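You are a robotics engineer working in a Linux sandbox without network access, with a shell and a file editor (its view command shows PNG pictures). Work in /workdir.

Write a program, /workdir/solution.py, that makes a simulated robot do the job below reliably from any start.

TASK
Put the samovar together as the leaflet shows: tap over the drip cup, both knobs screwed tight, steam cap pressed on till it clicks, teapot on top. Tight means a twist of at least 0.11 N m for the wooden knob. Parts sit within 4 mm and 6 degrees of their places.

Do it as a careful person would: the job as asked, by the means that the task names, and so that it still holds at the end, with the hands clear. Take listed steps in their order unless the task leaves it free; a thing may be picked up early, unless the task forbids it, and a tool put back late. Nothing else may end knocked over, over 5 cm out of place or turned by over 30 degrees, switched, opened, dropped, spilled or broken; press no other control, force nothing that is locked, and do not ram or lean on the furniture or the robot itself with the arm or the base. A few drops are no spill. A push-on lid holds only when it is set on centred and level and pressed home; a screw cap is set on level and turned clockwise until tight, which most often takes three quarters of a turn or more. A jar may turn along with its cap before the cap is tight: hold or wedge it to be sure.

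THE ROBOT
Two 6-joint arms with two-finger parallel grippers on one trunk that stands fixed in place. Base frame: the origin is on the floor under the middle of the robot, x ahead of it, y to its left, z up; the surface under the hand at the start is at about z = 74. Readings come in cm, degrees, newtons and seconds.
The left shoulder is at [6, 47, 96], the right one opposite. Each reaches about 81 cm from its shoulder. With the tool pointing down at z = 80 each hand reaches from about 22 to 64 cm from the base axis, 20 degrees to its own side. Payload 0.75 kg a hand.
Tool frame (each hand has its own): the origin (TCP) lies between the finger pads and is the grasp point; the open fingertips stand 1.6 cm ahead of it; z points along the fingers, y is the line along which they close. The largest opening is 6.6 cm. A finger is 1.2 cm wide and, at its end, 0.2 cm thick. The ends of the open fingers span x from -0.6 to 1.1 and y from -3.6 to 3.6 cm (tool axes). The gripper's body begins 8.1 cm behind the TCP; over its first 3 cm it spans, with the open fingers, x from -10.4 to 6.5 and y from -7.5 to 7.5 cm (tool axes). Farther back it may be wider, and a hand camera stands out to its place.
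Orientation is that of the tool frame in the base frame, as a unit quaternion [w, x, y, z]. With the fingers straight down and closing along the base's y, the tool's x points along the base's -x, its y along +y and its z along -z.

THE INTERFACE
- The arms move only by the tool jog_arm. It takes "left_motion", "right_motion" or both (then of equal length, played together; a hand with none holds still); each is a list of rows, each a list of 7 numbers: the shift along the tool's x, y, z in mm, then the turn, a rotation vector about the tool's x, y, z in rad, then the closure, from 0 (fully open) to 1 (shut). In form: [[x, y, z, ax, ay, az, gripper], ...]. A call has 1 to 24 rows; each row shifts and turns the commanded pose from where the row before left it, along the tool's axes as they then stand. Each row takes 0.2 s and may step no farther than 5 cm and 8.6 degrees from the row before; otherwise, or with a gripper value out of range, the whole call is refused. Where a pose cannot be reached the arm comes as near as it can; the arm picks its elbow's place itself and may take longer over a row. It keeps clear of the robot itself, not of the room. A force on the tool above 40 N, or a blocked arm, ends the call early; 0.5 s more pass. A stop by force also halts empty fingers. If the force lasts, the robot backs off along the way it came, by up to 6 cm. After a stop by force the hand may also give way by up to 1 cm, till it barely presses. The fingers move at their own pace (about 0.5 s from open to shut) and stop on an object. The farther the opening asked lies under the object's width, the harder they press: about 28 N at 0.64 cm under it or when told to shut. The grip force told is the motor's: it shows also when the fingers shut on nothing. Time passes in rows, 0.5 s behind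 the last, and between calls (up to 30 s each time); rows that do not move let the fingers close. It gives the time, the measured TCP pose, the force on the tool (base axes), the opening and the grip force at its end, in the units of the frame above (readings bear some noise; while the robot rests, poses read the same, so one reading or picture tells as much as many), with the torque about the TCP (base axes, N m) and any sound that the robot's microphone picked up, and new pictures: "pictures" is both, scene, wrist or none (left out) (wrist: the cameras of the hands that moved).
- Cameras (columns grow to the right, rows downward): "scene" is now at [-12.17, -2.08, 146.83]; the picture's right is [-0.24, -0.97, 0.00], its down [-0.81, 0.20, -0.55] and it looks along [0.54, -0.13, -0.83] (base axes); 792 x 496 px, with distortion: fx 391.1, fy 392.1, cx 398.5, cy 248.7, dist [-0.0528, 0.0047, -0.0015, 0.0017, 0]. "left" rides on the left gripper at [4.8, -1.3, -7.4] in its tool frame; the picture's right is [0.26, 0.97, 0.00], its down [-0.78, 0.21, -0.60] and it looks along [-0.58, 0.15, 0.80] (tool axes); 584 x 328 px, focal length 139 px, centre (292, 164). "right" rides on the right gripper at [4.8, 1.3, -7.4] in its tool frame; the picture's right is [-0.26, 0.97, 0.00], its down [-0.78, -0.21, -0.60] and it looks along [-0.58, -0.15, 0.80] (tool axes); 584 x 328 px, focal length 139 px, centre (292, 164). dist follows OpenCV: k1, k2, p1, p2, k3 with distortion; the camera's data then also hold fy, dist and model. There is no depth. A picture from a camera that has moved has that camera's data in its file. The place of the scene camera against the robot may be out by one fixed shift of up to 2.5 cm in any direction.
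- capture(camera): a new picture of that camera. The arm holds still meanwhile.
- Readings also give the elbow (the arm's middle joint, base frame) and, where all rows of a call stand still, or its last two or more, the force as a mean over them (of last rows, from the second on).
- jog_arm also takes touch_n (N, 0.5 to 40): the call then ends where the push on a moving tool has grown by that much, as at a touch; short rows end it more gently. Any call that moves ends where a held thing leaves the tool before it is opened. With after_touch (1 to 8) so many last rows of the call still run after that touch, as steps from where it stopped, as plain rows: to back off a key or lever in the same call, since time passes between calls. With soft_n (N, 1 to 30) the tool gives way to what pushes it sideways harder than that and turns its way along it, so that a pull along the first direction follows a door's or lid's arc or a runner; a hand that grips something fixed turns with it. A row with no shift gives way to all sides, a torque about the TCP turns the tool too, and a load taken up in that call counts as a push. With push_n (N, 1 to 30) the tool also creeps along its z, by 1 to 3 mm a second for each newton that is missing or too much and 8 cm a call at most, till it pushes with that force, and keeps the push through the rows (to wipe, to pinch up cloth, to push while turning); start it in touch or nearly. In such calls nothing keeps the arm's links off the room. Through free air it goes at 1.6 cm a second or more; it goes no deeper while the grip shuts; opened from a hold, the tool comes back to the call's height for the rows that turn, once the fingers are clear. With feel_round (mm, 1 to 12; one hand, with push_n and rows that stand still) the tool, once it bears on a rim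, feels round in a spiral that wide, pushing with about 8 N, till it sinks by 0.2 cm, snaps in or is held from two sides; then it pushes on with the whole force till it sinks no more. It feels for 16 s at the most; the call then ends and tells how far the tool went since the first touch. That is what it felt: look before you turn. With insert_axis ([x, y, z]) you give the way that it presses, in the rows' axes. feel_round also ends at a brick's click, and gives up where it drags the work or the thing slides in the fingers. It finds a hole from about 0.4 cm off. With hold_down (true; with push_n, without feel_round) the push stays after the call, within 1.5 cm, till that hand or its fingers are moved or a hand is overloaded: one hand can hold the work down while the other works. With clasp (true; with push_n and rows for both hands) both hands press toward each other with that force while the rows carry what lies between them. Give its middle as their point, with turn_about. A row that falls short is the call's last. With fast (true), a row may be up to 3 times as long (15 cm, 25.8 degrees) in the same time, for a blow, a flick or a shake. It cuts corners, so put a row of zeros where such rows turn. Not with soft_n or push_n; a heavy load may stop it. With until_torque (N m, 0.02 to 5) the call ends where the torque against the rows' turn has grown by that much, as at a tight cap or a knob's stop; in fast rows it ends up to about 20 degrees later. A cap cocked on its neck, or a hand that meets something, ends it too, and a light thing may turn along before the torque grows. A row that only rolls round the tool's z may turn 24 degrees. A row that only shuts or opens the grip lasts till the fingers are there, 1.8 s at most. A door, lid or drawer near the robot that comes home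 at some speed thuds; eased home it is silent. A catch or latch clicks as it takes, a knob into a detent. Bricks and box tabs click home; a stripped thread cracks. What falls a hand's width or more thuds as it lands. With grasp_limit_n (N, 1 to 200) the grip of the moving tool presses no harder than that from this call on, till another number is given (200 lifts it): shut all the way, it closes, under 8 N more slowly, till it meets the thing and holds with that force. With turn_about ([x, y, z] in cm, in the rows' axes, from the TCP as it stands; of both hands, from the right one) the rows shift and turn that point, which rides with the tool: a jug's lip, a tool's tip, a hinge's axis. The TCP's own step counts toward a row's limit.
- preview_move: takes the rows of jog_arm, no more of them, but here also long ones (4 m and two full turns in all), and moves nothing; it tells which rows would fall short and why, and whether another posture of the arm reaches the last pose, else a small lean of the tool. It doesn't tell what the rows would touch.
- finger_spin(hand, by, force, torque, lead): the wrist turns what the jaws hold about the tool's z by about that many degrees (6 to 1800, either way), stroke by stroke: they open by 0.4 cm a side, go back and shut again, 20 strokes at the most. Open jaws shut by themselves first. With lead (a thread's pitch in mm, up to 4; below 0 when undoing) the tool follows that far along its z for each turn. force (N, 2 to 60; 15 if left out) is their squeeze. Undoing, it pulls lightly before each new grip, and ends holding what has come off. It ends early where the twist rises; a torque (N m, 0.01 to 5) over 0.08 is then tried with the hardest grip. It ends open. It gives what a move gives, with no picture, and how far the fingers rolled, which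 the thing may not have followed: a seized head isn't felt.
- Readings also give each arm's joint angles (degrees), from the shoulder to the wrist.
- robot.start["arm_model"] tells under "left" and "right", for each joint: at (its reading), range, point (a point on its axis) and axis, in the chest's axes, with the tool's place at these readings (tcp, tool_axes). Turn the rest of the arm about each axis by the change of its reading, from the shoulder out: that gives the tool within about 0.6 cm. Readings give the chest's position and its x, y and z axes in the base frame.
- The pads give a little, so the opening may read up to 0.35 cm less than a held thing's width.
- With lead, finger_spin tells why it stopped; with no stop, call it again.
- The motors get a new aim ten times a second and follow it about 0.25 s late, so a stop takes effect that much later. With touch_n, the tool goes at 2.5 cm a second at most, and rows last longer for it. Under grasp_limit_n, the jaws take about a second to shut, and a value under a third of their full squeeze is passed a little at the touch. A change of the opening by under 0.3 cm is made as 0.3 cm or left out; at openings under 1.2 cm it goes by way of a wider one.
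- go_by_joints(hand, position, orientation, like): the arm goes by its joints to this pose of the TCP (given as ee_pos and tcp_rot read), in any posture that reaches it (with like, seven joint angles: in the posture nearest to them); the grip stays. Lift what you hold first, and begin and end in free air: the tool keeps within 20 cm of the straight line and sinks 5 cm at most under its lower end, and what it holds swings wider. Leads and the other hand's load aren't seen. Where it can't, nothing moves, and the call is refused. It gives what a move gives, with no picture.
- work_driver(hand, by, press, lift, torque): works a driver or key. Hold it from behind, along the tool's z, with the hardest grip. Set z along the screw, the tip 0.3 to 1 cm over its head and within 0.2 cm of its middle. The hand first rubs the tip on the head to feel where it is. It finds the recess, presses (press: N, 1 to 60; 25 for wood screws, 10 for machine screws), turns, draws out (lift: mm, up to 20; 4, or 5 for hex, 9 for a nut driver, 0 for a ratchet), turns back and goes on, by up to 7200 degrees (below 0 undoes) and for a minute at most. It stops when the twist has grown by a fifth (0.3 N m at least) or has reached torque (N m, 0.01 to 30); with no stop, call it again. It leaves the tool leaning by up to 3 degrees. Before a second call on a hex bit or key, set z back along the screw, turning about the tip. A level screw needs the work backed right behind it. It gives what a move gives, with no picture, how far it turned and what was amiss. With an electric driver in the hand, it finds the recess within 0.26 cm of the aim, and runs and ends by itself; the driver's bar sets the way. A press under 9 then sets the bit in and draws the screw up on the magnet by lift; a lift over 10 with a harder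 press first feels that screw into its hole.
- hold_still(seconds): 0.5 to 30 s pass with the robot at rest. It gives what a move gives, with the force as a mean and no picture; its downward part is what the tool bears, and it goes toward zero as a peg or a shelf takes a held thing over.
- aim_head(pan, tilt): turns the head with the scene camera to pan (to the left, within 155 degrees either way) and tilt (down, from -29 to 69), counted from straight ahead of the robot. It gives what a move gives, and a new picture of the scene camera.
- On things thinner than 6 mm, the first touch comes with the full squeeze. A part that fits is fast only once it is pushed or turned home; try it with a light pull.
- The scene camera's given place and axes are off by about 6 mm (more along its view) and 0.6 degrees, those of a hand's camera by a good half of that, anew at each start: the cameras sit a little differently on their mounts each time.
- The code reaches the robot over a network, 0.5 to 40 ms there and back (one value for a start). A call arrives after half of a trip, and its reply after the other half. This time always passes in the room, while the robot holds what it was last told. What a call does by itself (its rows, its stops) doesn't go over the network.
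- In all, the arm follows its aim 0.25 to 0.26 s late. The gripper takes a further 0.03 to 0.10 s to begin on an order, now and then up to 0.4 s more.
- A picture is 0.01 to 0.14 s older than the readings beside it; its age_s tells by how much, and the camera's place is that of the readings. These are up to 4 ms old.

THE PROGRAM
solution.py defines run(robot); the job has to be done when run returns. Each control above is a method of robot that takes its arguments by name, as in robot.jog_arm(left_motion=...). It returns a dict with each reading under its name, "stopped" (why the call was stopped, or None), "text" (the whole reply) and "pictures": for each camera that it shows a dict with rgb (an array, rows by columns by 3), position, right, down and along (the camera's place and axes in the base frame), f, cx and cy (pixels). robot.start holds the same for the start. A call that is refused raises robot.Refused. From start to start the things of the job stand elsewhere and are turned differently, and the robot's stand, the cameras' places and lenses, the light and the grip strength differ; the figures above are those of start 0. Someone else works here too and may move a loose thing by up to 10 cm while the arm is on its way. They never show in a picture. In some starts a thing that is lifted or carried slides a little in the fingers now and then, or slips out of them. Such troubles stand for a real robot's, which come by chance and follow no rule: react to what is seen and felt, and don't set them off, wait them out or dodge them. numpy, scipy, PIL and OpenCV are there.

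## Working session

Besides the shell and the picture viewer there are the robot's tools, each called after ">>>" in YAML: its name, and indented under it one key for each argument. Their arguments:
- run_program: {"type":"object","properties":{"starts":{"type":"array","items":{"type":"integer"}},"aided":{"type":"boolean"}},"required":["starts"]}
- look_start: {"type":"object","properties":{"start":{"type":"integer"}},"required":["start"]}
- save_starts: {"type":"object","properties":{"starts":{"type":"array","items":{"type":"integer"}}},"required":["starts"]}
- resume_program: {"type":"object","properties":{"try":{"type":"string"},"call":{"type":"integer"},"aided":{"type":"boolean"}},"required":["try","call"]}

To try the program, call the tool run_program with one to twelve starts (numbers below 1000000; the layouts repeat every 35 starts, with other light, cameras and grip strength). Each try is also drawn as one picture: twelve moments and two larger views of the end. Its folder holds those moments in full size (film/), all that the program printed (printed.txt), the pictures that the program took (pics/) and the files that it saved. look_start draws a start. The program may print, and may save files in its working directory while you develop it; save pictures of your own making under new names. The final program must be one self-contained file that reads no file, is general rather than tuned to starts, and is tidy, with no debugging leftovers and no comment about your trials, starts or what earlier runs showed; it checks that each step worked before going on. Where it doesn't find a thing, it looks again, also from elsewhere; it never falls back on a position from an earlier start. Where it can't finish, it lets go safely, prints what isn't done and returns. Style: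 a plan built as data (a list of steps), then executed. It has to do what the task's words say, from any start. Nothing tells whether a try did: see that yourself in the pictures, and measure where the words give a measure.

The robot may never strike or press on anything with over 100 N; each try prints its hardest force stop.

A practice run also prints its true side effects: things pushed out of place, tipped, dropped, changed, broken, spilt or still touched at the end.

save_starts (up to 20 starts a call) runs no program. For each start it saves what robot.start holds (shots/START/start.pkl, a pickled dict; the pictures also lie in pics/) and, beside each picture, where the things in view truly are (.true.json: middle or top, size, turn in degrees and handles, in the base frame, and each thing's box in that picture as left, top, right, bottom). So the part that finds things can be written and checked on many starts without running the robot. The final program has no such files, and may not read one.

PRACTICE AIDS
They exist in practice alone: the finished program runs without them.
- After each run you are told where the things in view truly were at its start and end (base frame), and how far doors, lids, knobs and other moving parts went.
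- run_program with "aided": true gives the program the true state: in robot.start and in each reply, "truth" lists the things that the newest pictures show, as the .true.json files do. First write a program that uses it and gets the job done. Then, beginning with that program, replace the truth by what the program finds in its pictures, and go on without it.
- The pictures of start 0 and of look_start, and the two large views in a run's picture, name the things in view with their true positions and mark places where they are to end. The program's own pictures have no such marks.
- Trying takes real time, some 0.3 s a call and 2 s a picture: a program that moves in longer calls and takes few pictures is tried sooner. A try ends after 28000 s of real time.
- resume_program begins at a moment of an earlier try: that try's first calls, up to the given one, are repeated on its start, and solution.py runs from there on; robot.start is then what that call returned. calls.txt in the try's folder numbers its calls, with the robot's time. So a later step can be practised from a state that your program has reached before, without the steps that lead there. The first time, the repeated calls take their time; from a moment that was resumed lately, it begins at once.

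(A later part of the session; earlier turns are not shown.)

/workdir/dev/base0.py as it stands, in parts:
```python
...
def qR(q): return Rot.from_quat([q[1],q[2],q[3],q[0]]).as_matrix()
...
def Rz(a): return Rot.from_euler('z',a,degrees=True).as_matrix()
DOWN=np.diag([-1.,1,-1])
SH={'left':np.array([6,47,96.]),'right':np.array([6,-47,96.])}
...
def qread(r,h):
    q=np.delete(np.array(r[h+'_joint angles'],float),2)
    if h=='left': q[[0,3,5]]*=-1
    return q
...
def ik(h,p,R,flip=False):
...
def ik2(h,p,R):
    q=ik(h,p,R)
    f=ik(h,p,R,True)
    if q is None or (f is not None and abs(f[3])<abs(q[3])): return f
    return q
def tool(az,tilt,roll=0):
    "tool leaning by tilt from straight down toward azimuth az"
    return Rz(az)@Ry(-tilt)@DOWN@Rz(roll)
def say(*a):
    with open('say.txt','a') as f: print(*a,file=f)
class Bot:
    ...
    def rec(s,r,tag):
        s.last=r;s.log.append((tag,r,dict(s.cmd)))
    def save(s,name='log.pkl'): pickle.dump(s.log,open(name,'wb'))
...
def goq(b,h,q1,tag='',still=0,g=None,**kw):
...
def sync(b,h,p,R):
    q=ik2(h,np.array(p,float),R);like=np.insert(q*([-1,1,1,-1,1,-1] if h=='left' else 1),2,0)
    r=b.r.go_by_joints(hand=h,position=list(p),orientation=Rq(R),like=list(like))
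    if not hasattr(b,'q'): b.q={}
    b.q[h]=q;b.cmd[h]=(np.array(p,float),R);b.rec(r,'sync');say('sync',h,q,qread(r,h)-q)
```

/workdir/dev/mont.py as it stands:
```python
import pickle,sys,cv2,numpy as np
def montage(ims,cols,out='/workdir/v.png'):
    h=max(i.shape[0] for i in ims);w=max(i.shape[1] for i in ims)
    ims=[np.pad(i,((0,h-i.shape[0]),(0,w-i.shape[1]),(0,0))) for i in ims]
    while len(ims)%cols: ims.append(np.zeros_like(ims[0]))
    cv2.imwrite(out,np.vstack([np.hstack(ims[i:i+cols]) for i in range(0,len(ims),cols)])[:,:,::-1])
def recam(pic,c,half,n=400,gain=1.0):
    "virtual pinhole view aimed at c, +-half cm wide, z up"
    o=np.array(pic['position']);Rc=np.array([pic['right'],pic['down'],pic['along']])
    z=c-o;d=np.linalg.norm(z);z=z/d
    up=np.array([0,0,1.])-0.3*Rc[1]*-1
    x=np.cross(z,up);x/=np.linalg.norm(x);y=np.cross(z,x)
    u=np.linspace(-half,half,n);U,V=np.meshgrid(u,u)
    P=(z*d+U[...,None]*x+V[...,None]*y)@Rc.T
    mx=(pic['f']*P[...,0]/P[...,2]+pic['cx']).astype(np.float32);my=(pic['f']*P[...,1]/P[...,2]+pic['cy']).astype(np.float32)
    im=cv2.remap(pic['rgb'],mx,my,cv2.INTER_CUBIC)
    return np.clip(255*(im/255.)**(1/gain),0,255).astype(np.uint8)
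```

```bash
cd /workdir/dev; cat > a1.py <<'E'
exec(open('base0.py').read())
from PIL import Image, ImageDraw
import importlib.util
print('mpl',importlib.util.find_spec('matplotlib'), 'numba',importlib.util.find_spec('numba'),'torch',importlib.util.find_spec('torch'))
for run in ('007_start10','007_start45'):
  log=pickle.load(open(f'../runs/{run}/log.pkl','rb'))
  for h in ('right','left'):
    prev=None;D=[]
    for tag,r,cmd in log:
        if tag=='cal_'+h:
            qc=ik(h,*cmd[h]);q=qread(r,h)
            if prev is not None: D.append((np.sign(qc-prev)*(abs(qc-prev)>3),q-qc))
            prev=qc
    S=np.array([d[0] for d in D]);E=np.array([d[1] for d in D])
    print(run,h)
    for j in range(6):
        print('  j',j+1,'up %.2f+-%.2f  down %.2f+-%.2f'%(E[S[:,j]>0,j].mean(),E[S[:,j]>0,j].std(),E[S[:,j]<0,j].mean(),E[S[:,j]<0,j].std()))
log=pickle.load(open(f'../runs/007_start10/log.pkl','rb'))
for tag,r,cmd in log:
    if tag=='step2':
        print(cmd['right'][0],np.array(r['right_ee_pos'])-cmd['right'][0],qread(r,'right')-ik('right',*cmd['right']),r['right_contact_force'])
E
python3 a1.py
```

```text
mpl None numba None torch None
007_start10 right
  j 1 up -0.13+-0.26  down -0.10+-0.21
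  j 2 up 0.14+-0.49  down 1.37+-0.27
  j 3 up -0.25+-0.37  down 1.09+-0.85
  j 4 up -0.25+-0.23  down 0.22+-0.30
  j 5 up -0.09+-0.46  down 0.53+-0.24
  j 6 up -0.39+-0.31  down -0.08+-0.38
007_start10 left
  j 1 up 0.02+-0.19  down 0.07+-0.20
  j 2 up 0.28+-0.43  down 1.50+-0.41
  j 3 up -0.08+-0.45  down 0.95+-0.67
  j 4 up -0.21+-0.27  down 0.08+-0.20
  j 5 up -0.13+-0.41  down 0.31+-0.29
  j 6 up -0.07+-0.23  down 0.18+-0.32
007_start45 right
  j 1 up -0.01+-0.20  down -0.12+-0.22
  j 2 up 0.22+-0.30  down 1.43+-0.37
  j 3 up -0.21+-0.36  down 0.75+-0.63
  j 4 up -0.30+-0.18  down 0.27+-0.18
  j 5 up 0.10+-0.43  down 0.46+-0.33
  j 6 up -0.45+-0.29  down 0.07+-0.35
007_start45 left
  j 1 up -0.14+-0.21  down 0.03+-0.19
  j 2 up 0.30+-0.44  down 1.50+-0.46
  j 3 up -0.04+-0.25  down 0.90+-0.70
  j 4 up -0.08+-0.29  down 0.24+-0.21
  j 5 up -0.02+-0.38  down 0.19+-0.28
  j 6 up -0.27+-0.24  down 0.09+-0.34
[ 38.  -12.   95.2] [ 0.02 -0.41 -0.53] [-0.36  0.49  0.26  0.    0.55 -0.46] [-3.0, -2.9, -1.0]
[ 38.  -12.   95.4] [-0.02 -0.39 -0.68] [-0.36  0.57  0.43  0.    0.4  -0.46] [-2.4, -2.9, -1.7]
[ 38.  -12.   95.6] [-0.03 -0.43 -0.75] [-0.36  0.64  0.4   0.    0.46 -0.46] [-1.5, -2.3, -0.6]
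[ 38.  -12.   95.8] [-0.07 -0.43 -0.87] [-0.26  0.71  0.47  0.    0.42 -0.36] [-1.5, -1.9, -1.1]
[ 38. -12.  96.] [-0.05 -0.39 -0.79] [-0.26  0.78  0.25  0.    0.57 -0.36] [-1.4, -3.0, -2.3]
[ 38.  -12.   96.2] [-0.11 -0.39 -0.92] [-0.26  0.85  0.33 -0.    0.52 -0.36] [-1.4, -1.9, -1.2]
[ 38.  -12.   96.4] [-0.08 -0.39 -1.02] [-0.26  0.91  0.41  0.    0.48 -0.36] [-2.2, -2.7, -1.2]
[ 38.  -12.   96.6] [-0.07 -0.33 -1.02] [-0.26  0.98  0.3  -0.    0.43 -0.36] [-2.1, -2.4, -2.4]
[ 38.  -12.   96.4] [-0.07 -0.34 -0.81] [-0.26  0.91  0.01  0.    0.78 -0.36] [0.9, 0.1, -0.1]
[ 38.  -12.   96.2] [-0.03 -0.29 -0.62] [-0.26  0.85 -0.27 -0.    0.92 -0.36] [0.8, -0.1, 0.5]
[ 38. -12.  96.] [ 0.06 -0.23 -0.41] [-0.26  0.78 -0.55  0.    1.07 -0.36] [1.2, 0.2, 0.8]
[ 38.  -12.   95.8] [ 0.13 -0.14 -0.21] [-0.26  0.71 -0.83  0.    1.12 -0.36] [1.2, 0.6, 1.2]
[ 38.  -12.   95.6] [ 0.08 -0.18 -0.22] [-0.26  0.64 -0.7   0.    1.06 -0.36] [1.7, 1.9, 0.8]
[ 38.  -12.   95.4] [ 0.1  -0.18 -0.1 ] [-0.26  0.57 -0.77  0.    1.1  -0.36] [1.6, 1.0, 1.0]
[ 38.  -12.   95.2] [ 0.09 -0.2  -0.13] [-0.26  0.49 -0.54  0.    0.95 -0.36] [1.1, 1.6, 1.0]
[ 38. -12.  95.] [ 0.03 -0.24 -0.2 ] [-0.26  0.41 -0.3   0.    0.79 -0.36] [1.2, 0.3, 0.1]
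[ 38.  -12.   94.8] [ 0.06 -0.2  -0.01] [-0.26  0.33 -0.56 -0.    1.03 -0.36] [0.2, -0.1, 1.4]
[ 38.  -12.   94.6] [ 0.09 -0.21  0.07] [-0.26  0.25 -0.62  0.    1.07 -0.36] [0.4, 0.2, 1.1]
[ 38.  -12.   94.4] [ 0.07 -0.21  0.09] [-0.26  0.26 -0.47 -0.    1.01 -0.36] [0.4, -0.9, 1.5]
[ 38.  -12.   94.2] [ 0.1  -0.18  0.06] [-0.26  0.28 -0.62  0.    0.94 -0.36] [1.1, 0.6, 0.9]
[ 38. -12.  94.] [ 0.1  -0.18  0.03] [-0.26  0.29 -0.47  0.    0.88 -0.36] [0.9, 0.4, 1.4]
[ 38.  -12.   93.8] [ 0.07 -0.22  0.03] [-0.26  0.2  -0.41  0.    0.91 -0.36] [0.8, 0.8, 2.2]
[ 38.  -12.   93.6] [ 0.05 -0.23 -0.09] [-0.26  0.2  -0.15 -0.    0.65 -0.36] [1.1, 0.4, 1.0]
[ 38.  -12.   93.4] [ 0.01 -0.25 -0.01] [-0.26  0.11 -0.19 -0.    0.78 -0.36] [-0.4, 0.5, 1.2]
[ 38.  -12.   93.6] [ 0.01 -0.25 -0.21] [-0.26  0.2   0.05 -0.    0.45 -0.36] [0.9, -0.1, 0.8]
[ 38.  -12.   93.8] [ 0.   -0.27 -0.41] [-0.26  0.3   0.29  0.    0.11 -0.36] [0.2, 0.0, -0.4]
[ 38. -12.  94.] [-0.08 -0.37 -0.63] [-0.26  0.39  0.53  0.    0.18 -0.36] [-0.6, -0.9, 0.4]
[ 38.  -12.   94.2] [-0.13 -0.43 -0.81] [-0.26  0.48  0.78  0.    0.14 -0.36] [-1.2, -1.0, -0.2]
[ 38.  -12.   94.4] [-0.16 -0.45 -0.85] [-0.26  0.56  0.73 -0.    0.21 -0.36] [-2.3, -2.2, -1.5]
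[ 38.  -12.   94.6] [-0.13 -0.43 -0.89] [-0.26  0.65  0.68  0.    0.27 -0.36] [-2.0, -1.6, -1.6]
[ 38.  -12.   94.8] [-0.15 -0.44 -0.92] [-0.26  0.73  0.64 -0.    0.33 -0.36] [-1.1, -1.5, -0.8]
[ 38. -12.  95.] [-0.08 -0.36 -0.88] [-0.26  0.81  0.4   0.    0.49 -0.36] [-2.0, -2.3, -0.7]
```

```bash
cd /workdir/dev; cat > pnp.py <<'E'
exec(open('base0.py').read())
from scipy.optimize import least_squares
th=np.linspace(0,2*np.pi,48,endpoint=False)
def circ(r,z): return np.c_[r*np.cos(th),r*np.sin(th),np.full(48,z)]
def things(r):
    t=r['truth'];return t['things'] if isinstance(t,dict) else t
def boxpts(t):
    s=np.array(t['size'])/2
    P=np.array([[a,b,c] for a in(-1,1) for b in(-1,1) for c in(-1,1)])*s
    return P@Rz(t['yaw']).T+t['centre']
HULL={'ash pan':[(2.6,0),(2.6,2)],'iron grate':[(3.35,0),(3.35,.4),(.6,2.8)],'ring lid':[(7.4,0),(8.1,.7),(8.1,.9),(2.9,3.4)],
 'small teapot lid':[(2.,0),(2.8,.6),(2.8,.8),(.7,3.3)],'samovar crown':[(2.8,0),(4.25,2.8),(4.25,4.5)],'steam cap':[(.95,0),(.95,1.6),(.4,2.1)]}
def pts(t,H=HULL):
    if t['name']=='key block': return boxpts(t)
    if t['name'] in H: return np.vstack([circ(*c) for c in H[t['name']]])+[t['centre'][0],t['centre'][1],74]
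def camRt(p): return np.array([p['right'],p['down'],p['along']]).T,np.array(p['position'])
def resid(x,p,T,tcp,H=HULL):
    Rc,o=camRt(p);dR=Rot.from_rotvec(np.radians(x[3:])).as_matrix()
    Rc=dR@Rc;o=tcp+dR@(o-tcp)+x[:3];out=[]
    for t in T:
        P=(pts(t,H)-o)@Rc;u=P[:,0]/P[:,2]*p['f']+p['cx'];v=P[:,1]/P[:,2]*p['f']+p['cy']
        b=np.array(t['box'],float);ok=np.array([b[0]>0,b[1]>0,b[2]<583,b[3]<327])
        out.append((np.array([u.min(),v.min(),u.max(),v.max()])-b)*ok*ok.all())
    return np.concatenate(out)
def solve(r,h,H=HULL):
    p=r['pictures'][h];T=[t for t in things(r) if pts(t) is not None and t['box'][0]>0 and t['box'][1]>0 and t['box'][2]<583 and t['box'][3]<327]
    if len(T)<3: return None
    s=least_squares(resid,np.zeros(6),args=(p,T,np.array(r[h+'_ee_pos']),H),loss='soft_l1')
    return s.x,s.fun,T,np.sqrt(np.diag(np.linalg.inv(s.jac.T@s.jac)))*.4
if __name__=='__main__':
    log=pickle.load(open('../runs/007_start10/log.pkl','rb'))
    print(things(log[3][1])[0])
    for tag,r,cmd in log[:16]:
        if tag.startswith('cal'):
            s=solve(r,tag[4:])
            if s: print(s[0],len(s[2]),'rms %.2f'%s[1].std(),s[1].reshape(-1,4).mean(0),s[3])
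E
python3 pnp.py
```

```text
{'name': 'samovar foot', 'centre': [46.8, 6.3, 77.1], 'size': [12.0, 23.8, 6.2], 'yaw': -96.0, 'tilt': 0, 'foot_top_z': [74.0, 80.2]}Traceback (most recent call last):
  File "/workdir/dev/pnp.py", line 35, in <module>
    s=solve(r,tag[4:])
  File "/workdir/dev/pnp.py", line 26, in solve
    p=r['pictures'][h];T=[t for t in things(r) if pts(t) is not None and t['box'][0]>0 and t['box'][1]>0 and t['box'][2]<583 and t['box'][3]<327]
                                                                         ~^^^^^^^
KeyError: 'box'
```

```bash
cd /workdir/dev; ls ../runs/007_start10/pics | head -12; python3 -c "
import pickle
log=pickle.load(open('../runs/007_start10/log.pkl','rb'))
r=log[3][1];print(r.keys());print(r['pictures']['right'].keys());print(r['truth'])
"
```

```text
000_left.json
000_left.png
000_right.json
000_right.png
000_scene.json
000_scene.png
003_right.json
003_right.png
005_right.json
005_right.png
006_right.json
006_right.png
dict_keys(['stopped', 'text', 'time', 'left_ee_pos', 'left_tcp_rot', 'left_contact_force', 'left_mean force', 'left_wrist_torque', 'left_width', 'left_grasp_force', 'left_joint angles', 'left_elbow', 'right_ee_pos', 'right_tcp_rot', 'right_contact_force', 'right_mean force', 'right_wrist_torque', 'right_width', 'right_grasp_force', 'right_joint angles', 'right_elbow', "right joints allow a turn about the tool's z of", 'chest position', 'chest axes', 'head pan, tilt', 'truth', 'pictures'])
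dict_keys(['position', 'right', 'down', 'along', 'f', 'cx', 'cy', 'age_s', 'rgb'])
[{'name': 'samovar foot', 'centre': [46.8, 6.3, 77.1], 'size': [12.0, 23.8, 6.2], 'yaw': -96.0, 'tilt': 0, 'foot_top_z': [74.0, 80.2]}, {'name': 'ash pan', 'centre': [26.1, -5.5, 75.0], 'size': [5.2, 5.2, 2.0], 'yaw': 49.0, 'tilt': 0, 'foot_top_z': [74.0, 76.0]}, {'name': 'iron grate', 'centre': [35.8, -12.2, 75.4], 'size': [6.7, 6.7, 2.8], 'yaw': 115.0, 'tilt': 0, 'foot_top_z': [74.0, 76.8]}, {'name': 'samovar urn', 'centre': [53.6, 34.0, 82.9], 'size': [25.0, 23.8, 17.8], 'yaw': -76.0, 'tilt': 0, 'foot_top_z': [74.0, 91.8]}, {'name': 'ring lid', 'centre': [51.6, -13.8, 75.7], 'size': [16.2, 16.2, 3.4], 'yaw': -91.0, 'tilt': 0, 'foot_top_z': [74.0, 77.4]}, {'name': 'samovar crown', 'centre': [54.7, -31.4, 76.2], 'size': [8.6, 8.4, 4.5], 'yaw': 55.0, 'tilt': 0, 'foot_top_z': [74.0, 78.5]}, {'name': 'small teapot', 'centre': [32.6, -37.3, 77.9], 'size': [15.4, 8.8, 7.9], 'yaw': 156.0, 'tilt': 0, 'foot_top_z': [74.0, 81.9]}, {'name': 'small teapot lid', 'centre': [29.7, -21.5, 75.6], 'size': [5.6, 5.6, 3.3], 'yaw': -82.0, 'tilt': 0, 'foot_top_z': [74.0, 77.3]}, {'name': 'tap key', 'centre': [32.7, 48.9, 77.1], 'size': [3.2, 1.8, 6.3], 'yaw': -77.0, 'tilt': 0, 'foot_top_z': [74.0, 80.3]}, {'name': 'wooden knob', 'centre': [30.6, 21.9, 75.2], 'size': [2.5, 2.5, 3.6], 'yaw': -174.0, 'tilt': 92, 'foot_top_z': [73.9, 76.6]}, {'name': 'wooden knob', 'centre': [26.9, 8.8, 75.2], 'size': [2.5, 2.5, 3.6], 'yaw': -147.0, 'tilt': 92, 'foot_top_z': [73.9, 76.6]}, {'name': 'steam cap', 'centre': [27.4, -13.5, 75.0], 'size': [1.9, 1.9, 2.1], 'yaw': 129.0, 'tilt': 0, 'foot_top_z': [74.0, 76.1]}, {'name': 'leaflet', 'centre': [74.5, -17.0, 87.3], 'size': [42.0, 19.3, 26.5], 'yaw': -91.0, 'tilt': 0, 'foot_top_z':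 [74.0, 100.5]}, {'name': 'key block', 'centre': [30.0, 41.0, 75.1], 'size': [6.0, 4.0, 2.2], 'yaw': -90.0, 'tilt': 0, 'foot_top_z': [74.0, 76.2]}]
```

```bash
cd /workdir/dev; cat > a2.py <<'E'
from pnp import *
import json
X={'left':[],'right':[]}
for s in range(35):
    r=pickle.load(open(f'../shots/{s}/start.pkl','rb'))
    line=f'{s:2d}'
    for h in ('left','right'):
        r['truth']=json.load(open(f'../shots/{s}/pics/000_{h}.true.json'))
        x=solve(r,h)
        if x:
            az=qread(r,h)[0];M=Rz(-az)
            v=np.r_[M@x[0][:3],M@x[0][3:]];X[h].append(v)
            line+=f' | {h[0]} {v} n{len(x[2])} rms {x[1].std():.2f}'
    if s<12: print(line)
for h in X: print(h,np.mean(X[h],0),np.std(X[h],0))
E
python3 a2.py
```

```text
Traceback (most recent call last):
  File "/workdir/dev/a2.py", line 9, in <module>
    x=solve(r,h)
  File "/workdir/dev/pnp.py", line 26, in solve
    p=r['pictures'][h];T=[t for t in things(r) if pts(t) is not None and t['box'][0]>0 and t['box'][1]>0 and t['box'][2]<583 and t['box'][3]<327]
                                                                         ~^^^^^^^
KeyError: 'box'
```

```bash
cd /workdir/dev; sed -i "s/if pts(t) is not None and t/if pts(t) is not None and 'box' in t and t/" pnp.py; python3 a2.py
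```

```text
 0 | l [-0.39 -1.57  0.13 -1.73 -2.51  1.03] n5 rms 6.32 | r [-0.39  1.03  0.36  1.09 -2.75  2.86] n5 rms 0.28
 1 | l [-0.86  0.51 -0.23 -1.01  1.74  0.03] n6 rms 8.03 | r [-0.05 -0.76 -0.13  1.75  1.71  4.4 ] n7 rms 0.64
 2 | l [-0.66 -0.42 -0.06 -1.12  0.32  1.87] n5 rms 4.00 | r [-0.94  0.21 -0.53  0.43 -2.32 -1.23] n6 rms 0.60
 3 | l [-0.58 -0.68  0.23  2.37 -0.11  1.81] n7 rms 5.23 | r [-0.41 -0.32 -0.76 -2.92  0.1  -1.02] n5 rms 0.28
 4 | r [-0.72  0.38 -0.5   1.44 -0.12  1.5 ] n6 rms 1.84
 5 | l [-0.04 -0.56  0.61 -0.63 -1.18 -0.58] n4 rms 5.83
 6 | l [ 0.04 -0.37 -0.1   0.08  0.4  -0.67] n5 rms 0.22 | r [-0.24  0.26 -0.16  0.16  1.58  0.75] n6 rms 0.22
 7 | l [-0.09 -0.41  0.5  -0.3  -0.08  3.92] n6 rms 3.40 | r [-0.59 -0.41 -0.17  3.31  1.23 -0.43] n4 rms 7.20
 8 | l [-1.41 -1.47 -0.84  4.58 -0.08  3.09] n4 rms 0.51 | r [-0.12  0.61  1.    0.56 -0.48 -2.45] n7 rms 1.78
 9 | r [ 0.37  0.51 -0.45 -3.49  0.4  -0.63] n6 rms 1.15
10 | l [-0.58 -0.46  0.12  1.    0.56 -2.16] n4 rms 0.65 | r [ 0.14  0.5  -0.77  0.4  -2.29 -1.79] n6 rms 1.40
11 | r [ 0.46 -0.4  -0.36  2.19  0.64  0.91] n6 rms 3.31
left [-0.37 -0.51  0.2   0.89 -0.23  0.55] [0.65 1.47 0.78 3.04 1.8  2.18]
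right [-0.17  0.1  -0.1   0.51 -0.31 -0.19] [0.41 0.52 0.44 2.28 1.35 2.11]
```

```bash
cd /workdir/dev
cat > e4.py <<'E'
def run(robot):
    b=Bot(robot);tr=robot.start['truth']
    for h,s in (('left',1),('right',-1)): sync(b,h,[25,47*s,107],DOWN)
    r=robot.aim_head(pan=0,tilt=48);b.rec(r,'scene');tr=r['truth']
    def axis(n,k=0):
        t=[t for t in tr if t['name']==n][k];c=np.array(t['centre']);c[2]=74
        return c,Rz(t['yaw'])
    def view(h,c,daz,tilt,off,tag,roll=0):
        az=np.degrees(np.arctan2(*(c-SH[h])[1::-1]))+daz
        R=tool(az,tilt,roll);p=np.array(c)-R@off
        q=ik2(h,p,R)
        if q is None or abs(q[3])>100: say('no ik',tag);return
        pc,Rc=b.cmd[h]
        if np.linalg.norm(pc-p)>3:
            zs=99 if h=='left' else 90
            for pp,RR in ((pc,Rc),(p,R)):
                qq=ik2(h,np.array([pp[0],pp[1],max(pp[2],zs)]),RR)
                if qq is not None: goq(b,h,qq)
        goq(b,h,q,tag=tag,pictures='wrist',still=2)
    Z=np.array([0,0,1.])
    for h in ('left','right'):
        s=1 if h=='left' else -1
        goq(b,h,ik(h,np.array([42,s*55,90.]),tool(0,-10)))
        for g in (0,.25,.5,.75,1,0): goq(b,h,b.q[h],g=g,still=5,tag=f'fing_{g}',pictures='wrist')
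    h='right'
    for n,z,d in (('ash pan',2,3),('steam cap',2,3),('small teapot lid',2,3.5),('iron grate',2,3.5),('small teapot',7,5),('samovar crown',4,4.5),('ring lid',3,6)):
        c,Rr=axis(n)
        for daz,tilt,x in ((0,0,1.5),(0,25,1),(0,50,1.5),(40,40,1)):
            view(h,c+Z*z,daz,tilt,[x,0,d+tilt/25],f'{n}_{daz}_{tilt}')
    c,Rr=axis('samovar foot');f=c+Rr@[0,5.9,6]
    view(h,f,0,35,[0,0,6],'samovar foot_r')
    goq(b,h,ik(h,np.array([35,-25,105.]),tool(30,10)));goq(b,h,ik(h,np.array([25,-47,107.]),DOWN))
    h='left'
    for n,k,z,d in (('tap key',0,5,4),('wooden knob',0,1.2,4),('wooden knob',1,1.2,4)):
        c,Rr=axis(n,k)
        for daz,tilt,x in ((0,0,1.5),(0,30,1),(-50,35,1.5),(50,35,1)):
            view(h,c+Z*z,daz,tilt,[x,0,d+tilt/25],f'{n}_{k}_{daz}_{tilt}')
    for daz,tilt,x,d in ((0,10,1,4),(0,15,-3,8),(0,35,0,5),(0,55,0,8),(-30,30,-1,10)):
        view(h,f,daz,tilt,[x,0,d],f'samovar foot_{daz}_{tilt}')
    view(h,c*0+axis('samovar foot')[0]+axis('samovar foot')[1]@[0,-8,2],0,15,[0,0,7],'samovar foot_cup')
    c,Rr=axis('samovar urn');u=c+Rr@[0,3.6,17]
    for daz,tilt,x,d in ((0,0,0,4),(0,0,-5,8),(0,25,-4,6),(0,45,-3,10),(-40,35,-4,8),(40,35,-4,8)):
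        view(h,u,daz,tilt,[x,0,d],f'samovar urn_{daz}_{tilt}')
    for daz,tilt,x,d in ((0,10,1,5),(0,40,1,6)):
        view(h,c+Rr@[0,-8.5,7],daz,tilt,[x,0,d],f'samovar urn_tap_{tilt}')
    b.save()
E
cat base0.py e4.py > ../solution.py
```

```text
(no output)
```

>>> run_program:
  starts: [10,16]
  aided: true

```text
start 10: the program ran to its end; ended at 236 s after 144 calls; force stops 6, the hardest at 63 N; side effects: sam pot lid broken; picture: runs/008_start10/film.png
truly, at the start (base frame, cm): samovar foot middle [46.8, 6.3, 77.1], turned -96.0 degrees; ash pan middle [26.1, -5.5, 75.0], turned 49.0 degrees; iron grate middle [35.8, -12.2, 75.4], turned 115.0 degrees; samovar urn middle [53.6, 34.0, 82.9], turned -76.0 degrees; ring lid middle [51.6, -13.8, 75.7], turned -91.0 degrees; samovar crown middle [54.7, -31.4, 76.2], turned 55.0 degrees; small teapot middle [32.6, -37.3, 77.9], turned 156.0 degrees; small teapot lid middle [29.7, -21.5, 75.6], turned -82.0 degrees; tap key middle [32.7, 48.9, 77.1], turned -77.0 degrees; wooden knob middle [30.6, 21.9, 75.2], turned -174.0 degrees; wooden knob middle [26.9, 8.8, 75.2], turned -147.0 degrees; steam cap middle [27.4, -13.5, 75.0], turned 129.0 degrees; key block middle [30.0, 41.0, 75.1], turned -90.0 degrees; leaflet middle [74.5, -17.0, 87.3], turned -91.0 degrees
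truly, at the end (base frame, cm): samovar foot middle [46.8, 6.3, 77.1], turned -96.0 degrees; ash pan middle [26.4, -5.4, 75.0], turned 47.0 degrees; iron grate middle [35.8, -12.2, 75.4], turned 115.0 degrees; samovar urn middle [53.6, 34.0, 82.9], turned -76.0 degrees; ring lid middle [51.6, -13.8, 75.7], turned -91.0 degrees; samovar crown middle [54.7, -31.4, 76.2], turned 55.0 degrees; small teapot middle [30.2, -39.0, 77.9], turned 168.0 degrees; tap key middle [32.7, 48.9, 77.1], turned -77.0 degrees; wooden knob middle [30.6, 21.9, 75.2], turned -174.0 degrees; wooden knob middle [26.9, 8.8, 75.2], turned -147.0 degrees; steam cap middle [27.4, -13.5, 75.0], turned 129.0 degrees; key block middle [30.0, 41.0, 75.1], turned -90.0 degrees

start 16: the program ran to its end; ended at 252 s after 144 calls; force stops 0; side effects: none; picture: runs/008_start16/film.png
truly, at the start (base frame, cm): samovar foot middle [44.7, 4.9, 77.1], turned -91.0 degrees; ash pan middle [29.8, -11.9, 75.0], turned 64.0 degrees; iron grate middle [33.0, -23.6, 75.4], turned -79.0 degrees; samovar urn middle [54.6, 34.2, 82.9], turned -122.0 degrees; ring lid middle [51.1, -11.7, 75.7], turned -96.0 degrees; samovar crown middle [58.1, -36.7, 76.2], turned 130.0 degrees; small teapot middle [37.4, -41.2, 77.9], turned -22.0 degrees; small teapot lid middle [45.4, -26.5, 75.6], turned -139.0 degrees; tap key middle [31.8, 18.4, 77.1], turned 83.0 degrees; wooden knob middle [27.0, 12.8, 75.2], turned 16.0 degrees; wooden knob middle [25.3, -3.3, 75.2], turned -80.0 degrees; steam cap middle [38.3, -11.0, 75.0], turned -104.0 degrees; key block middle [30.0, 41.0, 75.1], turned -90.0 degrees
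truly, at the end (base frame, cm): samovar foot middle [44.7, 4.9, 77.1], turned -91.0 degrees; ash pan middle [29.8, -11.9, 75.0], turned 64.0 degrees; iron grate middle [32.2, -22.2, 75.4], turned -71.0 degrees; samovar urn middle [54.6, 34.2, 82.9], turned -122.0 degrees; ring lid middle [51.1, -11.7, 75.7], turned -96.0 degrees; samovar crown middle [58.1, -36.7, 76.2], turned 130.0 degrees; small teapot middle [38.2, -41.1, 77.9], turned -15.0 degrees; small teapot lid middle [45.4, -26.5, 75.6], turned -139.0 degrees; tap key middle [38.9, 19.3, 74.8], turned 70.0 degrees; wooden knob middle [27.0, 12.8, 75.2], turned 16.0 degrees; wooden knob middle [31.7, -2.9, 75.2], turned 6.0 degrees; steam cap middle [38.3, -11.0, 75.0], turned -104.0 degrees; key block middle [30.0, 41.0, 75.1], turned -90.0 degrees
```

```bash
cd /workdir/dev; grep -v "^sync" ../runs/008_start10/say.txt | awk 'length>0' | grep -iE "force|block" | cut -c1-200 | head -8; cat > m5.py <<'E'
from mont import *
log=pickle.load(open('../runs/008_start16/log.pkl','rb'))
ims=[]
for tag,r,cmd in log:
    if tag.startswith('fing'):
        for h,p in r['pictures'].items():
            print(tag,h,r[h+'_width'],end='; ')
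            if tag in('fing_0','fing_0.5','fing_1') and len(ims)<7: ims.append(np.clip(255*(p['rgb']/255.)**.6,0,255).astype(np.uint8))
montage(ims[:3]+ims[4:7],3)
E
python3 m5.py
```

```text
26 steam cap_0_0 right [ 57.43  28.3  105.13   0.    46.57  -0.  ] dq [ 5.27  4.6   0.07 -3.   -0.47 46.2 ] dp [-3.2   0.37 -3.25] stopped in row 4 (right hand): the force on the tool passed its limit
38 iron grate_0_0 right [49.43 36.56 88.15  0.   55.3   0.  ] dq [-28.93  11.74   9.25  12.2   48.7   92.1 ] dp [ -8.87 -23.39   0.55] stopped in row 4 (right hand): the force on the tool passed its l
59  right [36.06 54.79 32.27  0.   92.94 -0.  ] dq [-49.06 -14.29  73.83  10.5   -8.94  44.5 ] dp [-21.25 -36.26 -12.6 ] stopped in row 9 (right hand): the force on the tool passed its limit at 49 N (
60 ring lid_0_0 right [36.06 56.36 42.64  0.   81.   -0.  ] dq [-50.06 -17.86  66.16  11.4   -0.4   41.6 ] dp [-21.6  -36.39  -5.69] stopped in row 3 (right hand): the force on the tool passed its lim
71  right [48.46 47.1  53.85 -0.   44.05  0.  ] dq [-54.96 -12.3   49.05   1.6   18.25  26.2 ] dp [ -9.19 -53.65 -13.73] stopped in row 6 (right hand): the force on the tool passed its limit at 63 N (
72 samovar foot_r right [48.46 50.5  57.4  -0.   37.11  0.  ] dq [-55.16 -19.6   52.4    2.6   15.59  28.7 ] dp [ -9.64 -53.47  -8.87] stopped in row 4 (right hand): the force on the tool passed its l
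fing_0 left 6.6; fing_0.25 left 4.99; fing_0.5 left 3.3; fing_0.75 left 1.69; fing_1 left 0.0; fing_0 left 6.58; fing_0 right 6.6; fing_0.25 right 4.99; fing_0.5 right 3.3; fing_0.75 right 1.69; fing_1 right 0.0; fing_0 right 6.6; 
```

View /workdir/v.png

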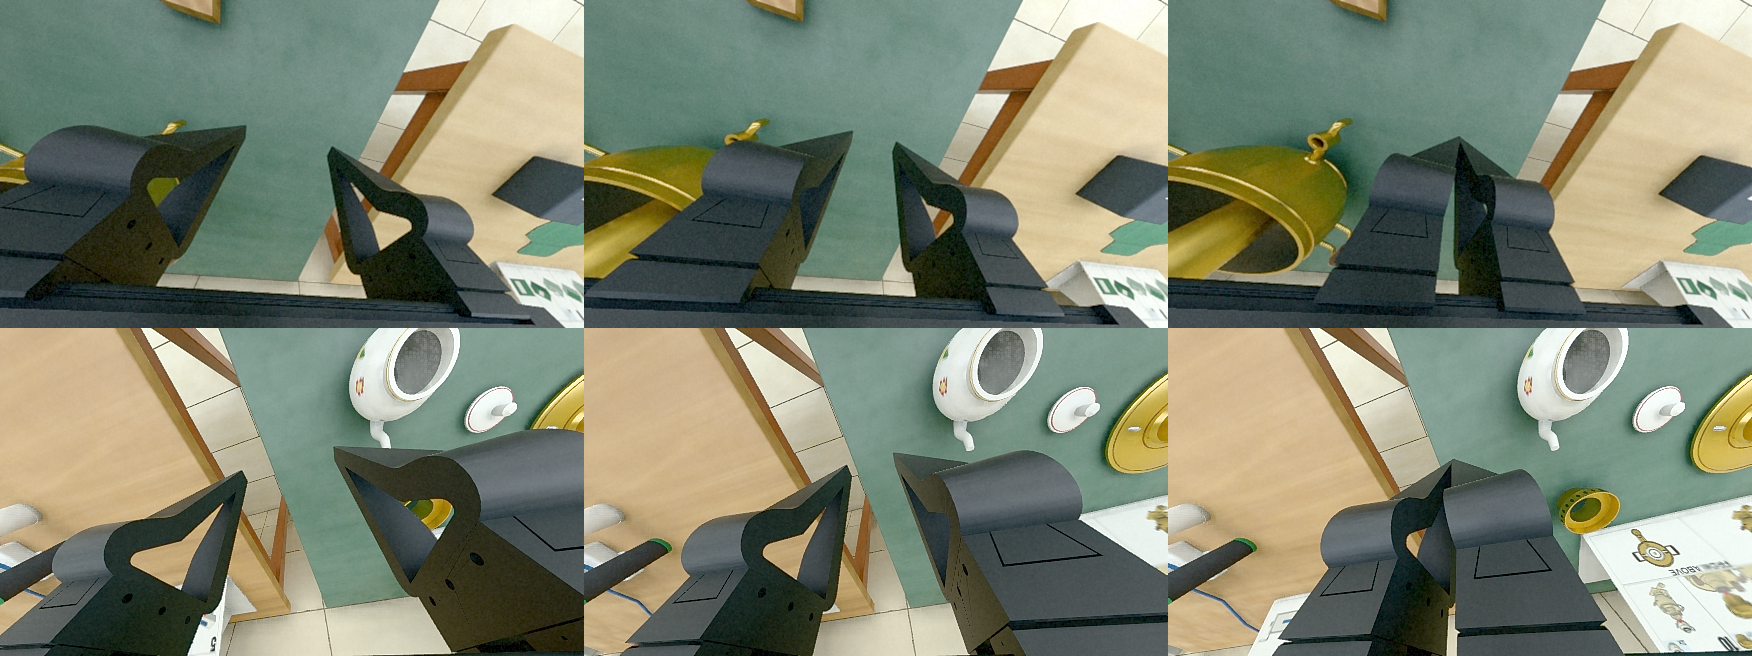

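```bash
cd /workdir/dev; cat > m6.py <<'E'
from mont import *
log=pickle.load(open('../runs/008_start16/log.pkl','rb'))
ims=[]
for i,(tag,r,cmd) in enumerate(log):
    if tag in('fing_0','fing_0.5') and 'right' in r['pictures'] and len(ims)<2:
        im=np.clip(255*(r['pictures']['right']['rgb']/255.)**.55,0,255).astype(np.uint8)[100:328,70:584]
        im=cv2.resize(im,None,fx=3,fy=3,interpolation=cv2.INTER_CUBIC)
        for u in range(80,584,20):
            for v in range(100,328,20): cv2.circle(im,((u-70)*3+1,(v-100)*3+1),1,(255,0,0),-1)
            cv2.putText(im,str(u),((u-70)*3-10,12),0,.4,(255,0,0))
        for v in range(120,328,20): cv2.putText(im,str(v),(0,(v-100)*3+5),0,.4,(255,0,0))
        ims.append(im)
montage(ims,1)
E
python3 m6.py
```

```text
(no output)
```

View /workdir/v.png

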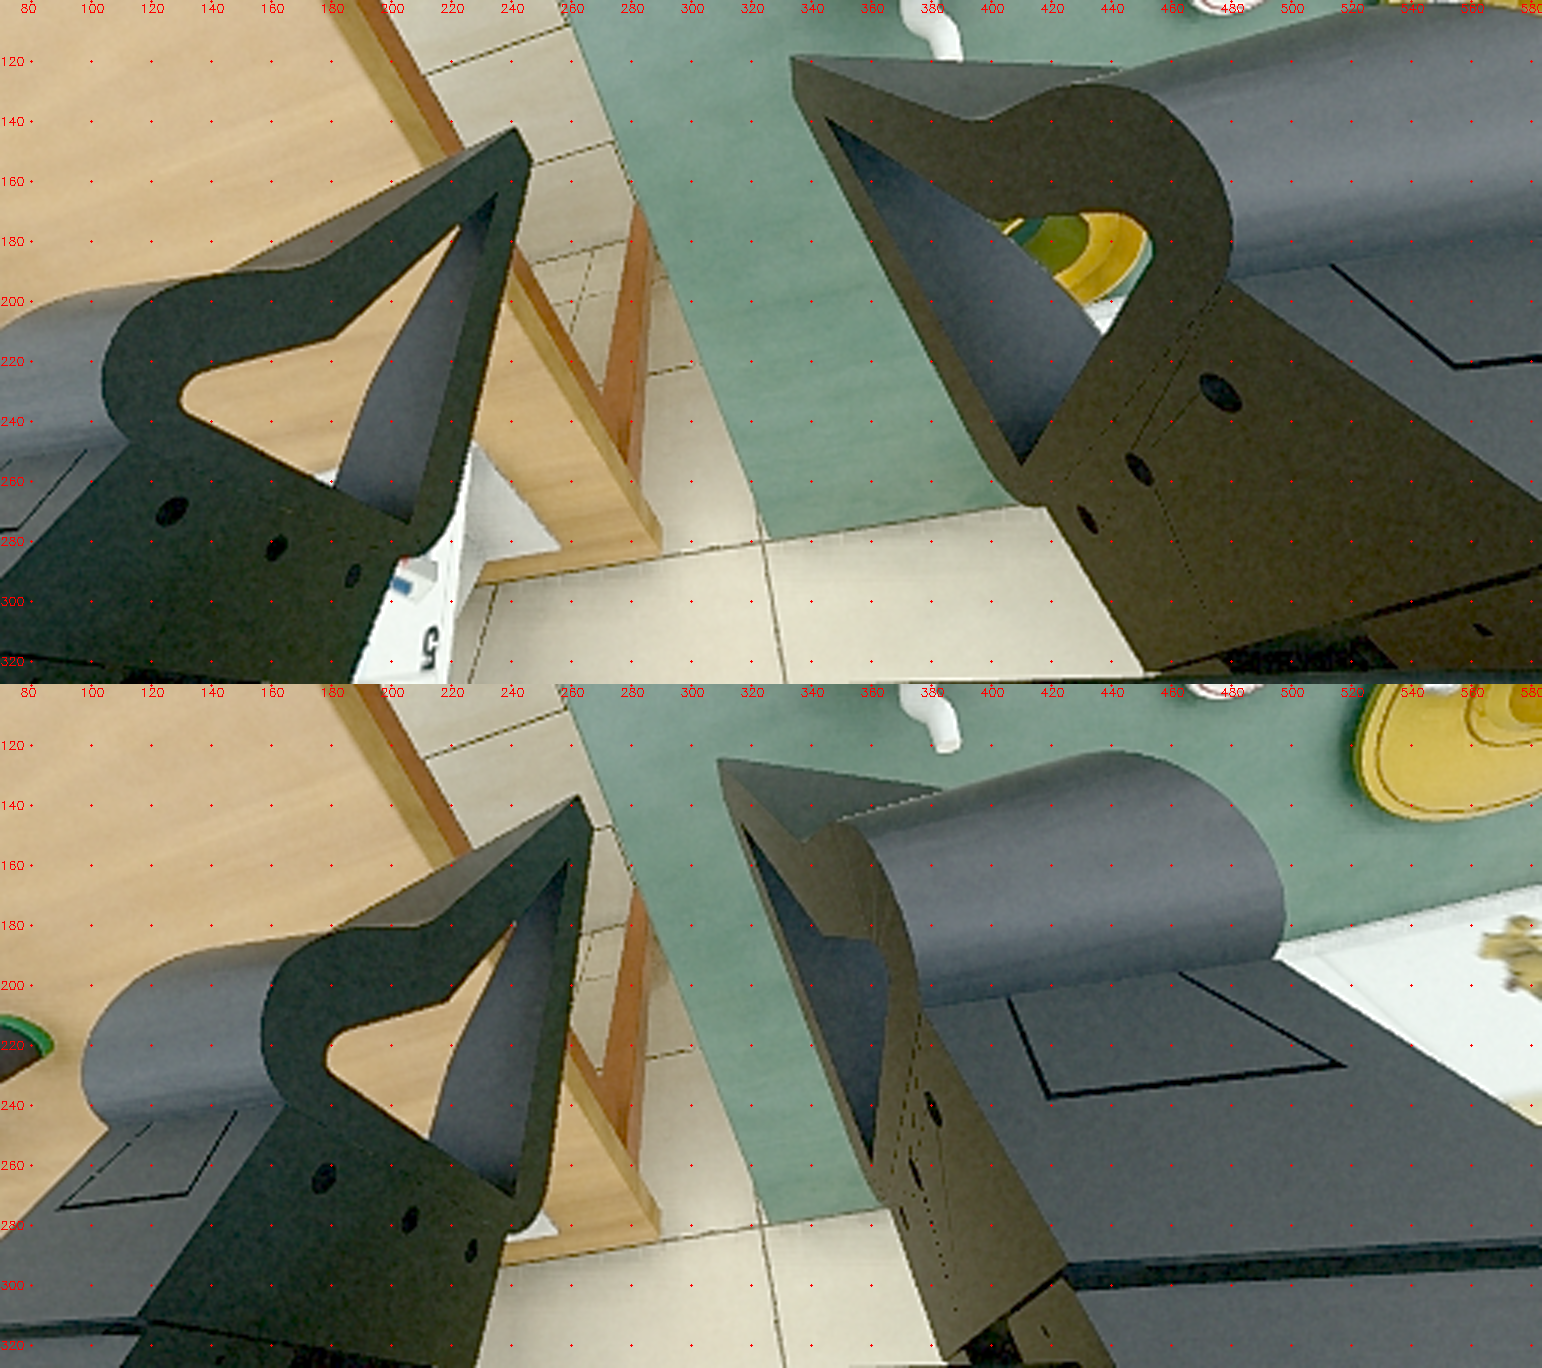

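```bash
cd /workdir/dev; cat > f1.py <<'E'
exec(open('base0.py').read())
from scipy.optimize import least_squares
r=pickle.load(open('../shots/0/start.pkl','rb'))
for h in ('left','right'):
    A=[]
    for s in range(35):
        r=pickle.load(open(f'../shots/{s}/start.pkl','rb'));p=r['pictures'][h];R=qR(r[h+'_tcp_rot'])
        A.append(np.r_[R.T@(p['position']-r[h+'_ee_pos']),R.T@p['right'],R.T@p['down'],R.T@p['along']])
    print(h,np.round(np.mean(A,0),4).tolist(),np.std(A,0).max())
A=np.mean(A,0);o=A[:3];Rc=A[3:].reshape(3,3).T
P={'tip+':[(515,128),(791,56),(578,795),(718,759)],'tip-':[(531,158),(793,95),(593,826),(720,795)],'back':[(452,520),(1000,478),(548,1195),(872,1185)],
'notch':[(305,266),(975,122),(422,925),(805,842)],'bulge end':[(128,442),(1228,280),(283,1103),(920,1007)],'bulge out':[None,None,(108,1128),(1277,960)],
'outer':[(228,268),None,(330,930),None],'outerB':[None,(1120,68),None,(945,790)],'gap':[None,None,(137,1318),(1065,1265)],'apex':[(497,192),(826,118),(566,860),(742,825)],'bulgetop':[(150,288),(1110,85),(315,935),(840,822)],'bulgetop_out':[None,None,(170,958),(1120,752)],'backnotch':[(395,560),(1045,507),(506,1234),(885,1203)]}
W=[(-1,3.3),(1,3.3),(-1,1.65),(1,1.65)]
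def res(x):
    out=[]
    for k,(n,l) in enumerate(P.items()):
        X=x[1+3*k:4+3*k]
        for i,uv in enumerate(l):
            if uv is None: continue
            Q=(np.array([X[0],W[i][0]*(W[i][1]+X[1]),X[2]])-o-[0,x[0],0])@Rc
            out+=[Q[0]/Q[2]*139.1+292-(70+(uv[0]-1)/3),Q[1]/Q[2]*139.1+164-(100+(uv[1]-1-684*(i>1))/3)]
    return out
s=least_squares(res,np.zeros(1+3*len(P)));print(s.x[0],np.std(s.fun))
for k,n in enumerate(P): print(n,s.x[1+3*k:4+3*k])
E
python3 f1.py
```

```text
left [4.7947, -1.3058, -7.3157, 0.2563, 0.9666, -0.0005, -0.7758, 0.2054, -0.5966, -0.5766, 0.1533, 0.8026] 0.015627980754874808
right [4.8534, 1.4272, -7.489, -0.2564, 0.9666, -0.0001, -0.7759, -0.2058, -0.5964, -0.5765, -0.1528, 0.8027] 0.01938611755159552
0.01204537945558917 0.8769995751409998
tip+ [ 1.26 -0.01  1.48]
tip- [ 0.48 -0.11  1.26]
back [-2.43  0.79 -5.28]
notch [ 2.33  0.55 -3.88]
bulge end [ 2.31  0.75 -5.88]
bulge out [ 2.29  2.63 -5.89]
outer [ 2.31  2.14 -3.53]
outerB [ 2.24  2.17 -3.36]
gap [ 2.28  0.75 -7.07]
apex [ 0.62  0.16 -0.31]
bulgetop [ 3.16  0.59 -4.93]
bulgetop_out [ 3.04  2.6  -4.6 ]
backnotch [-1.28  0.66 -5.92]
```

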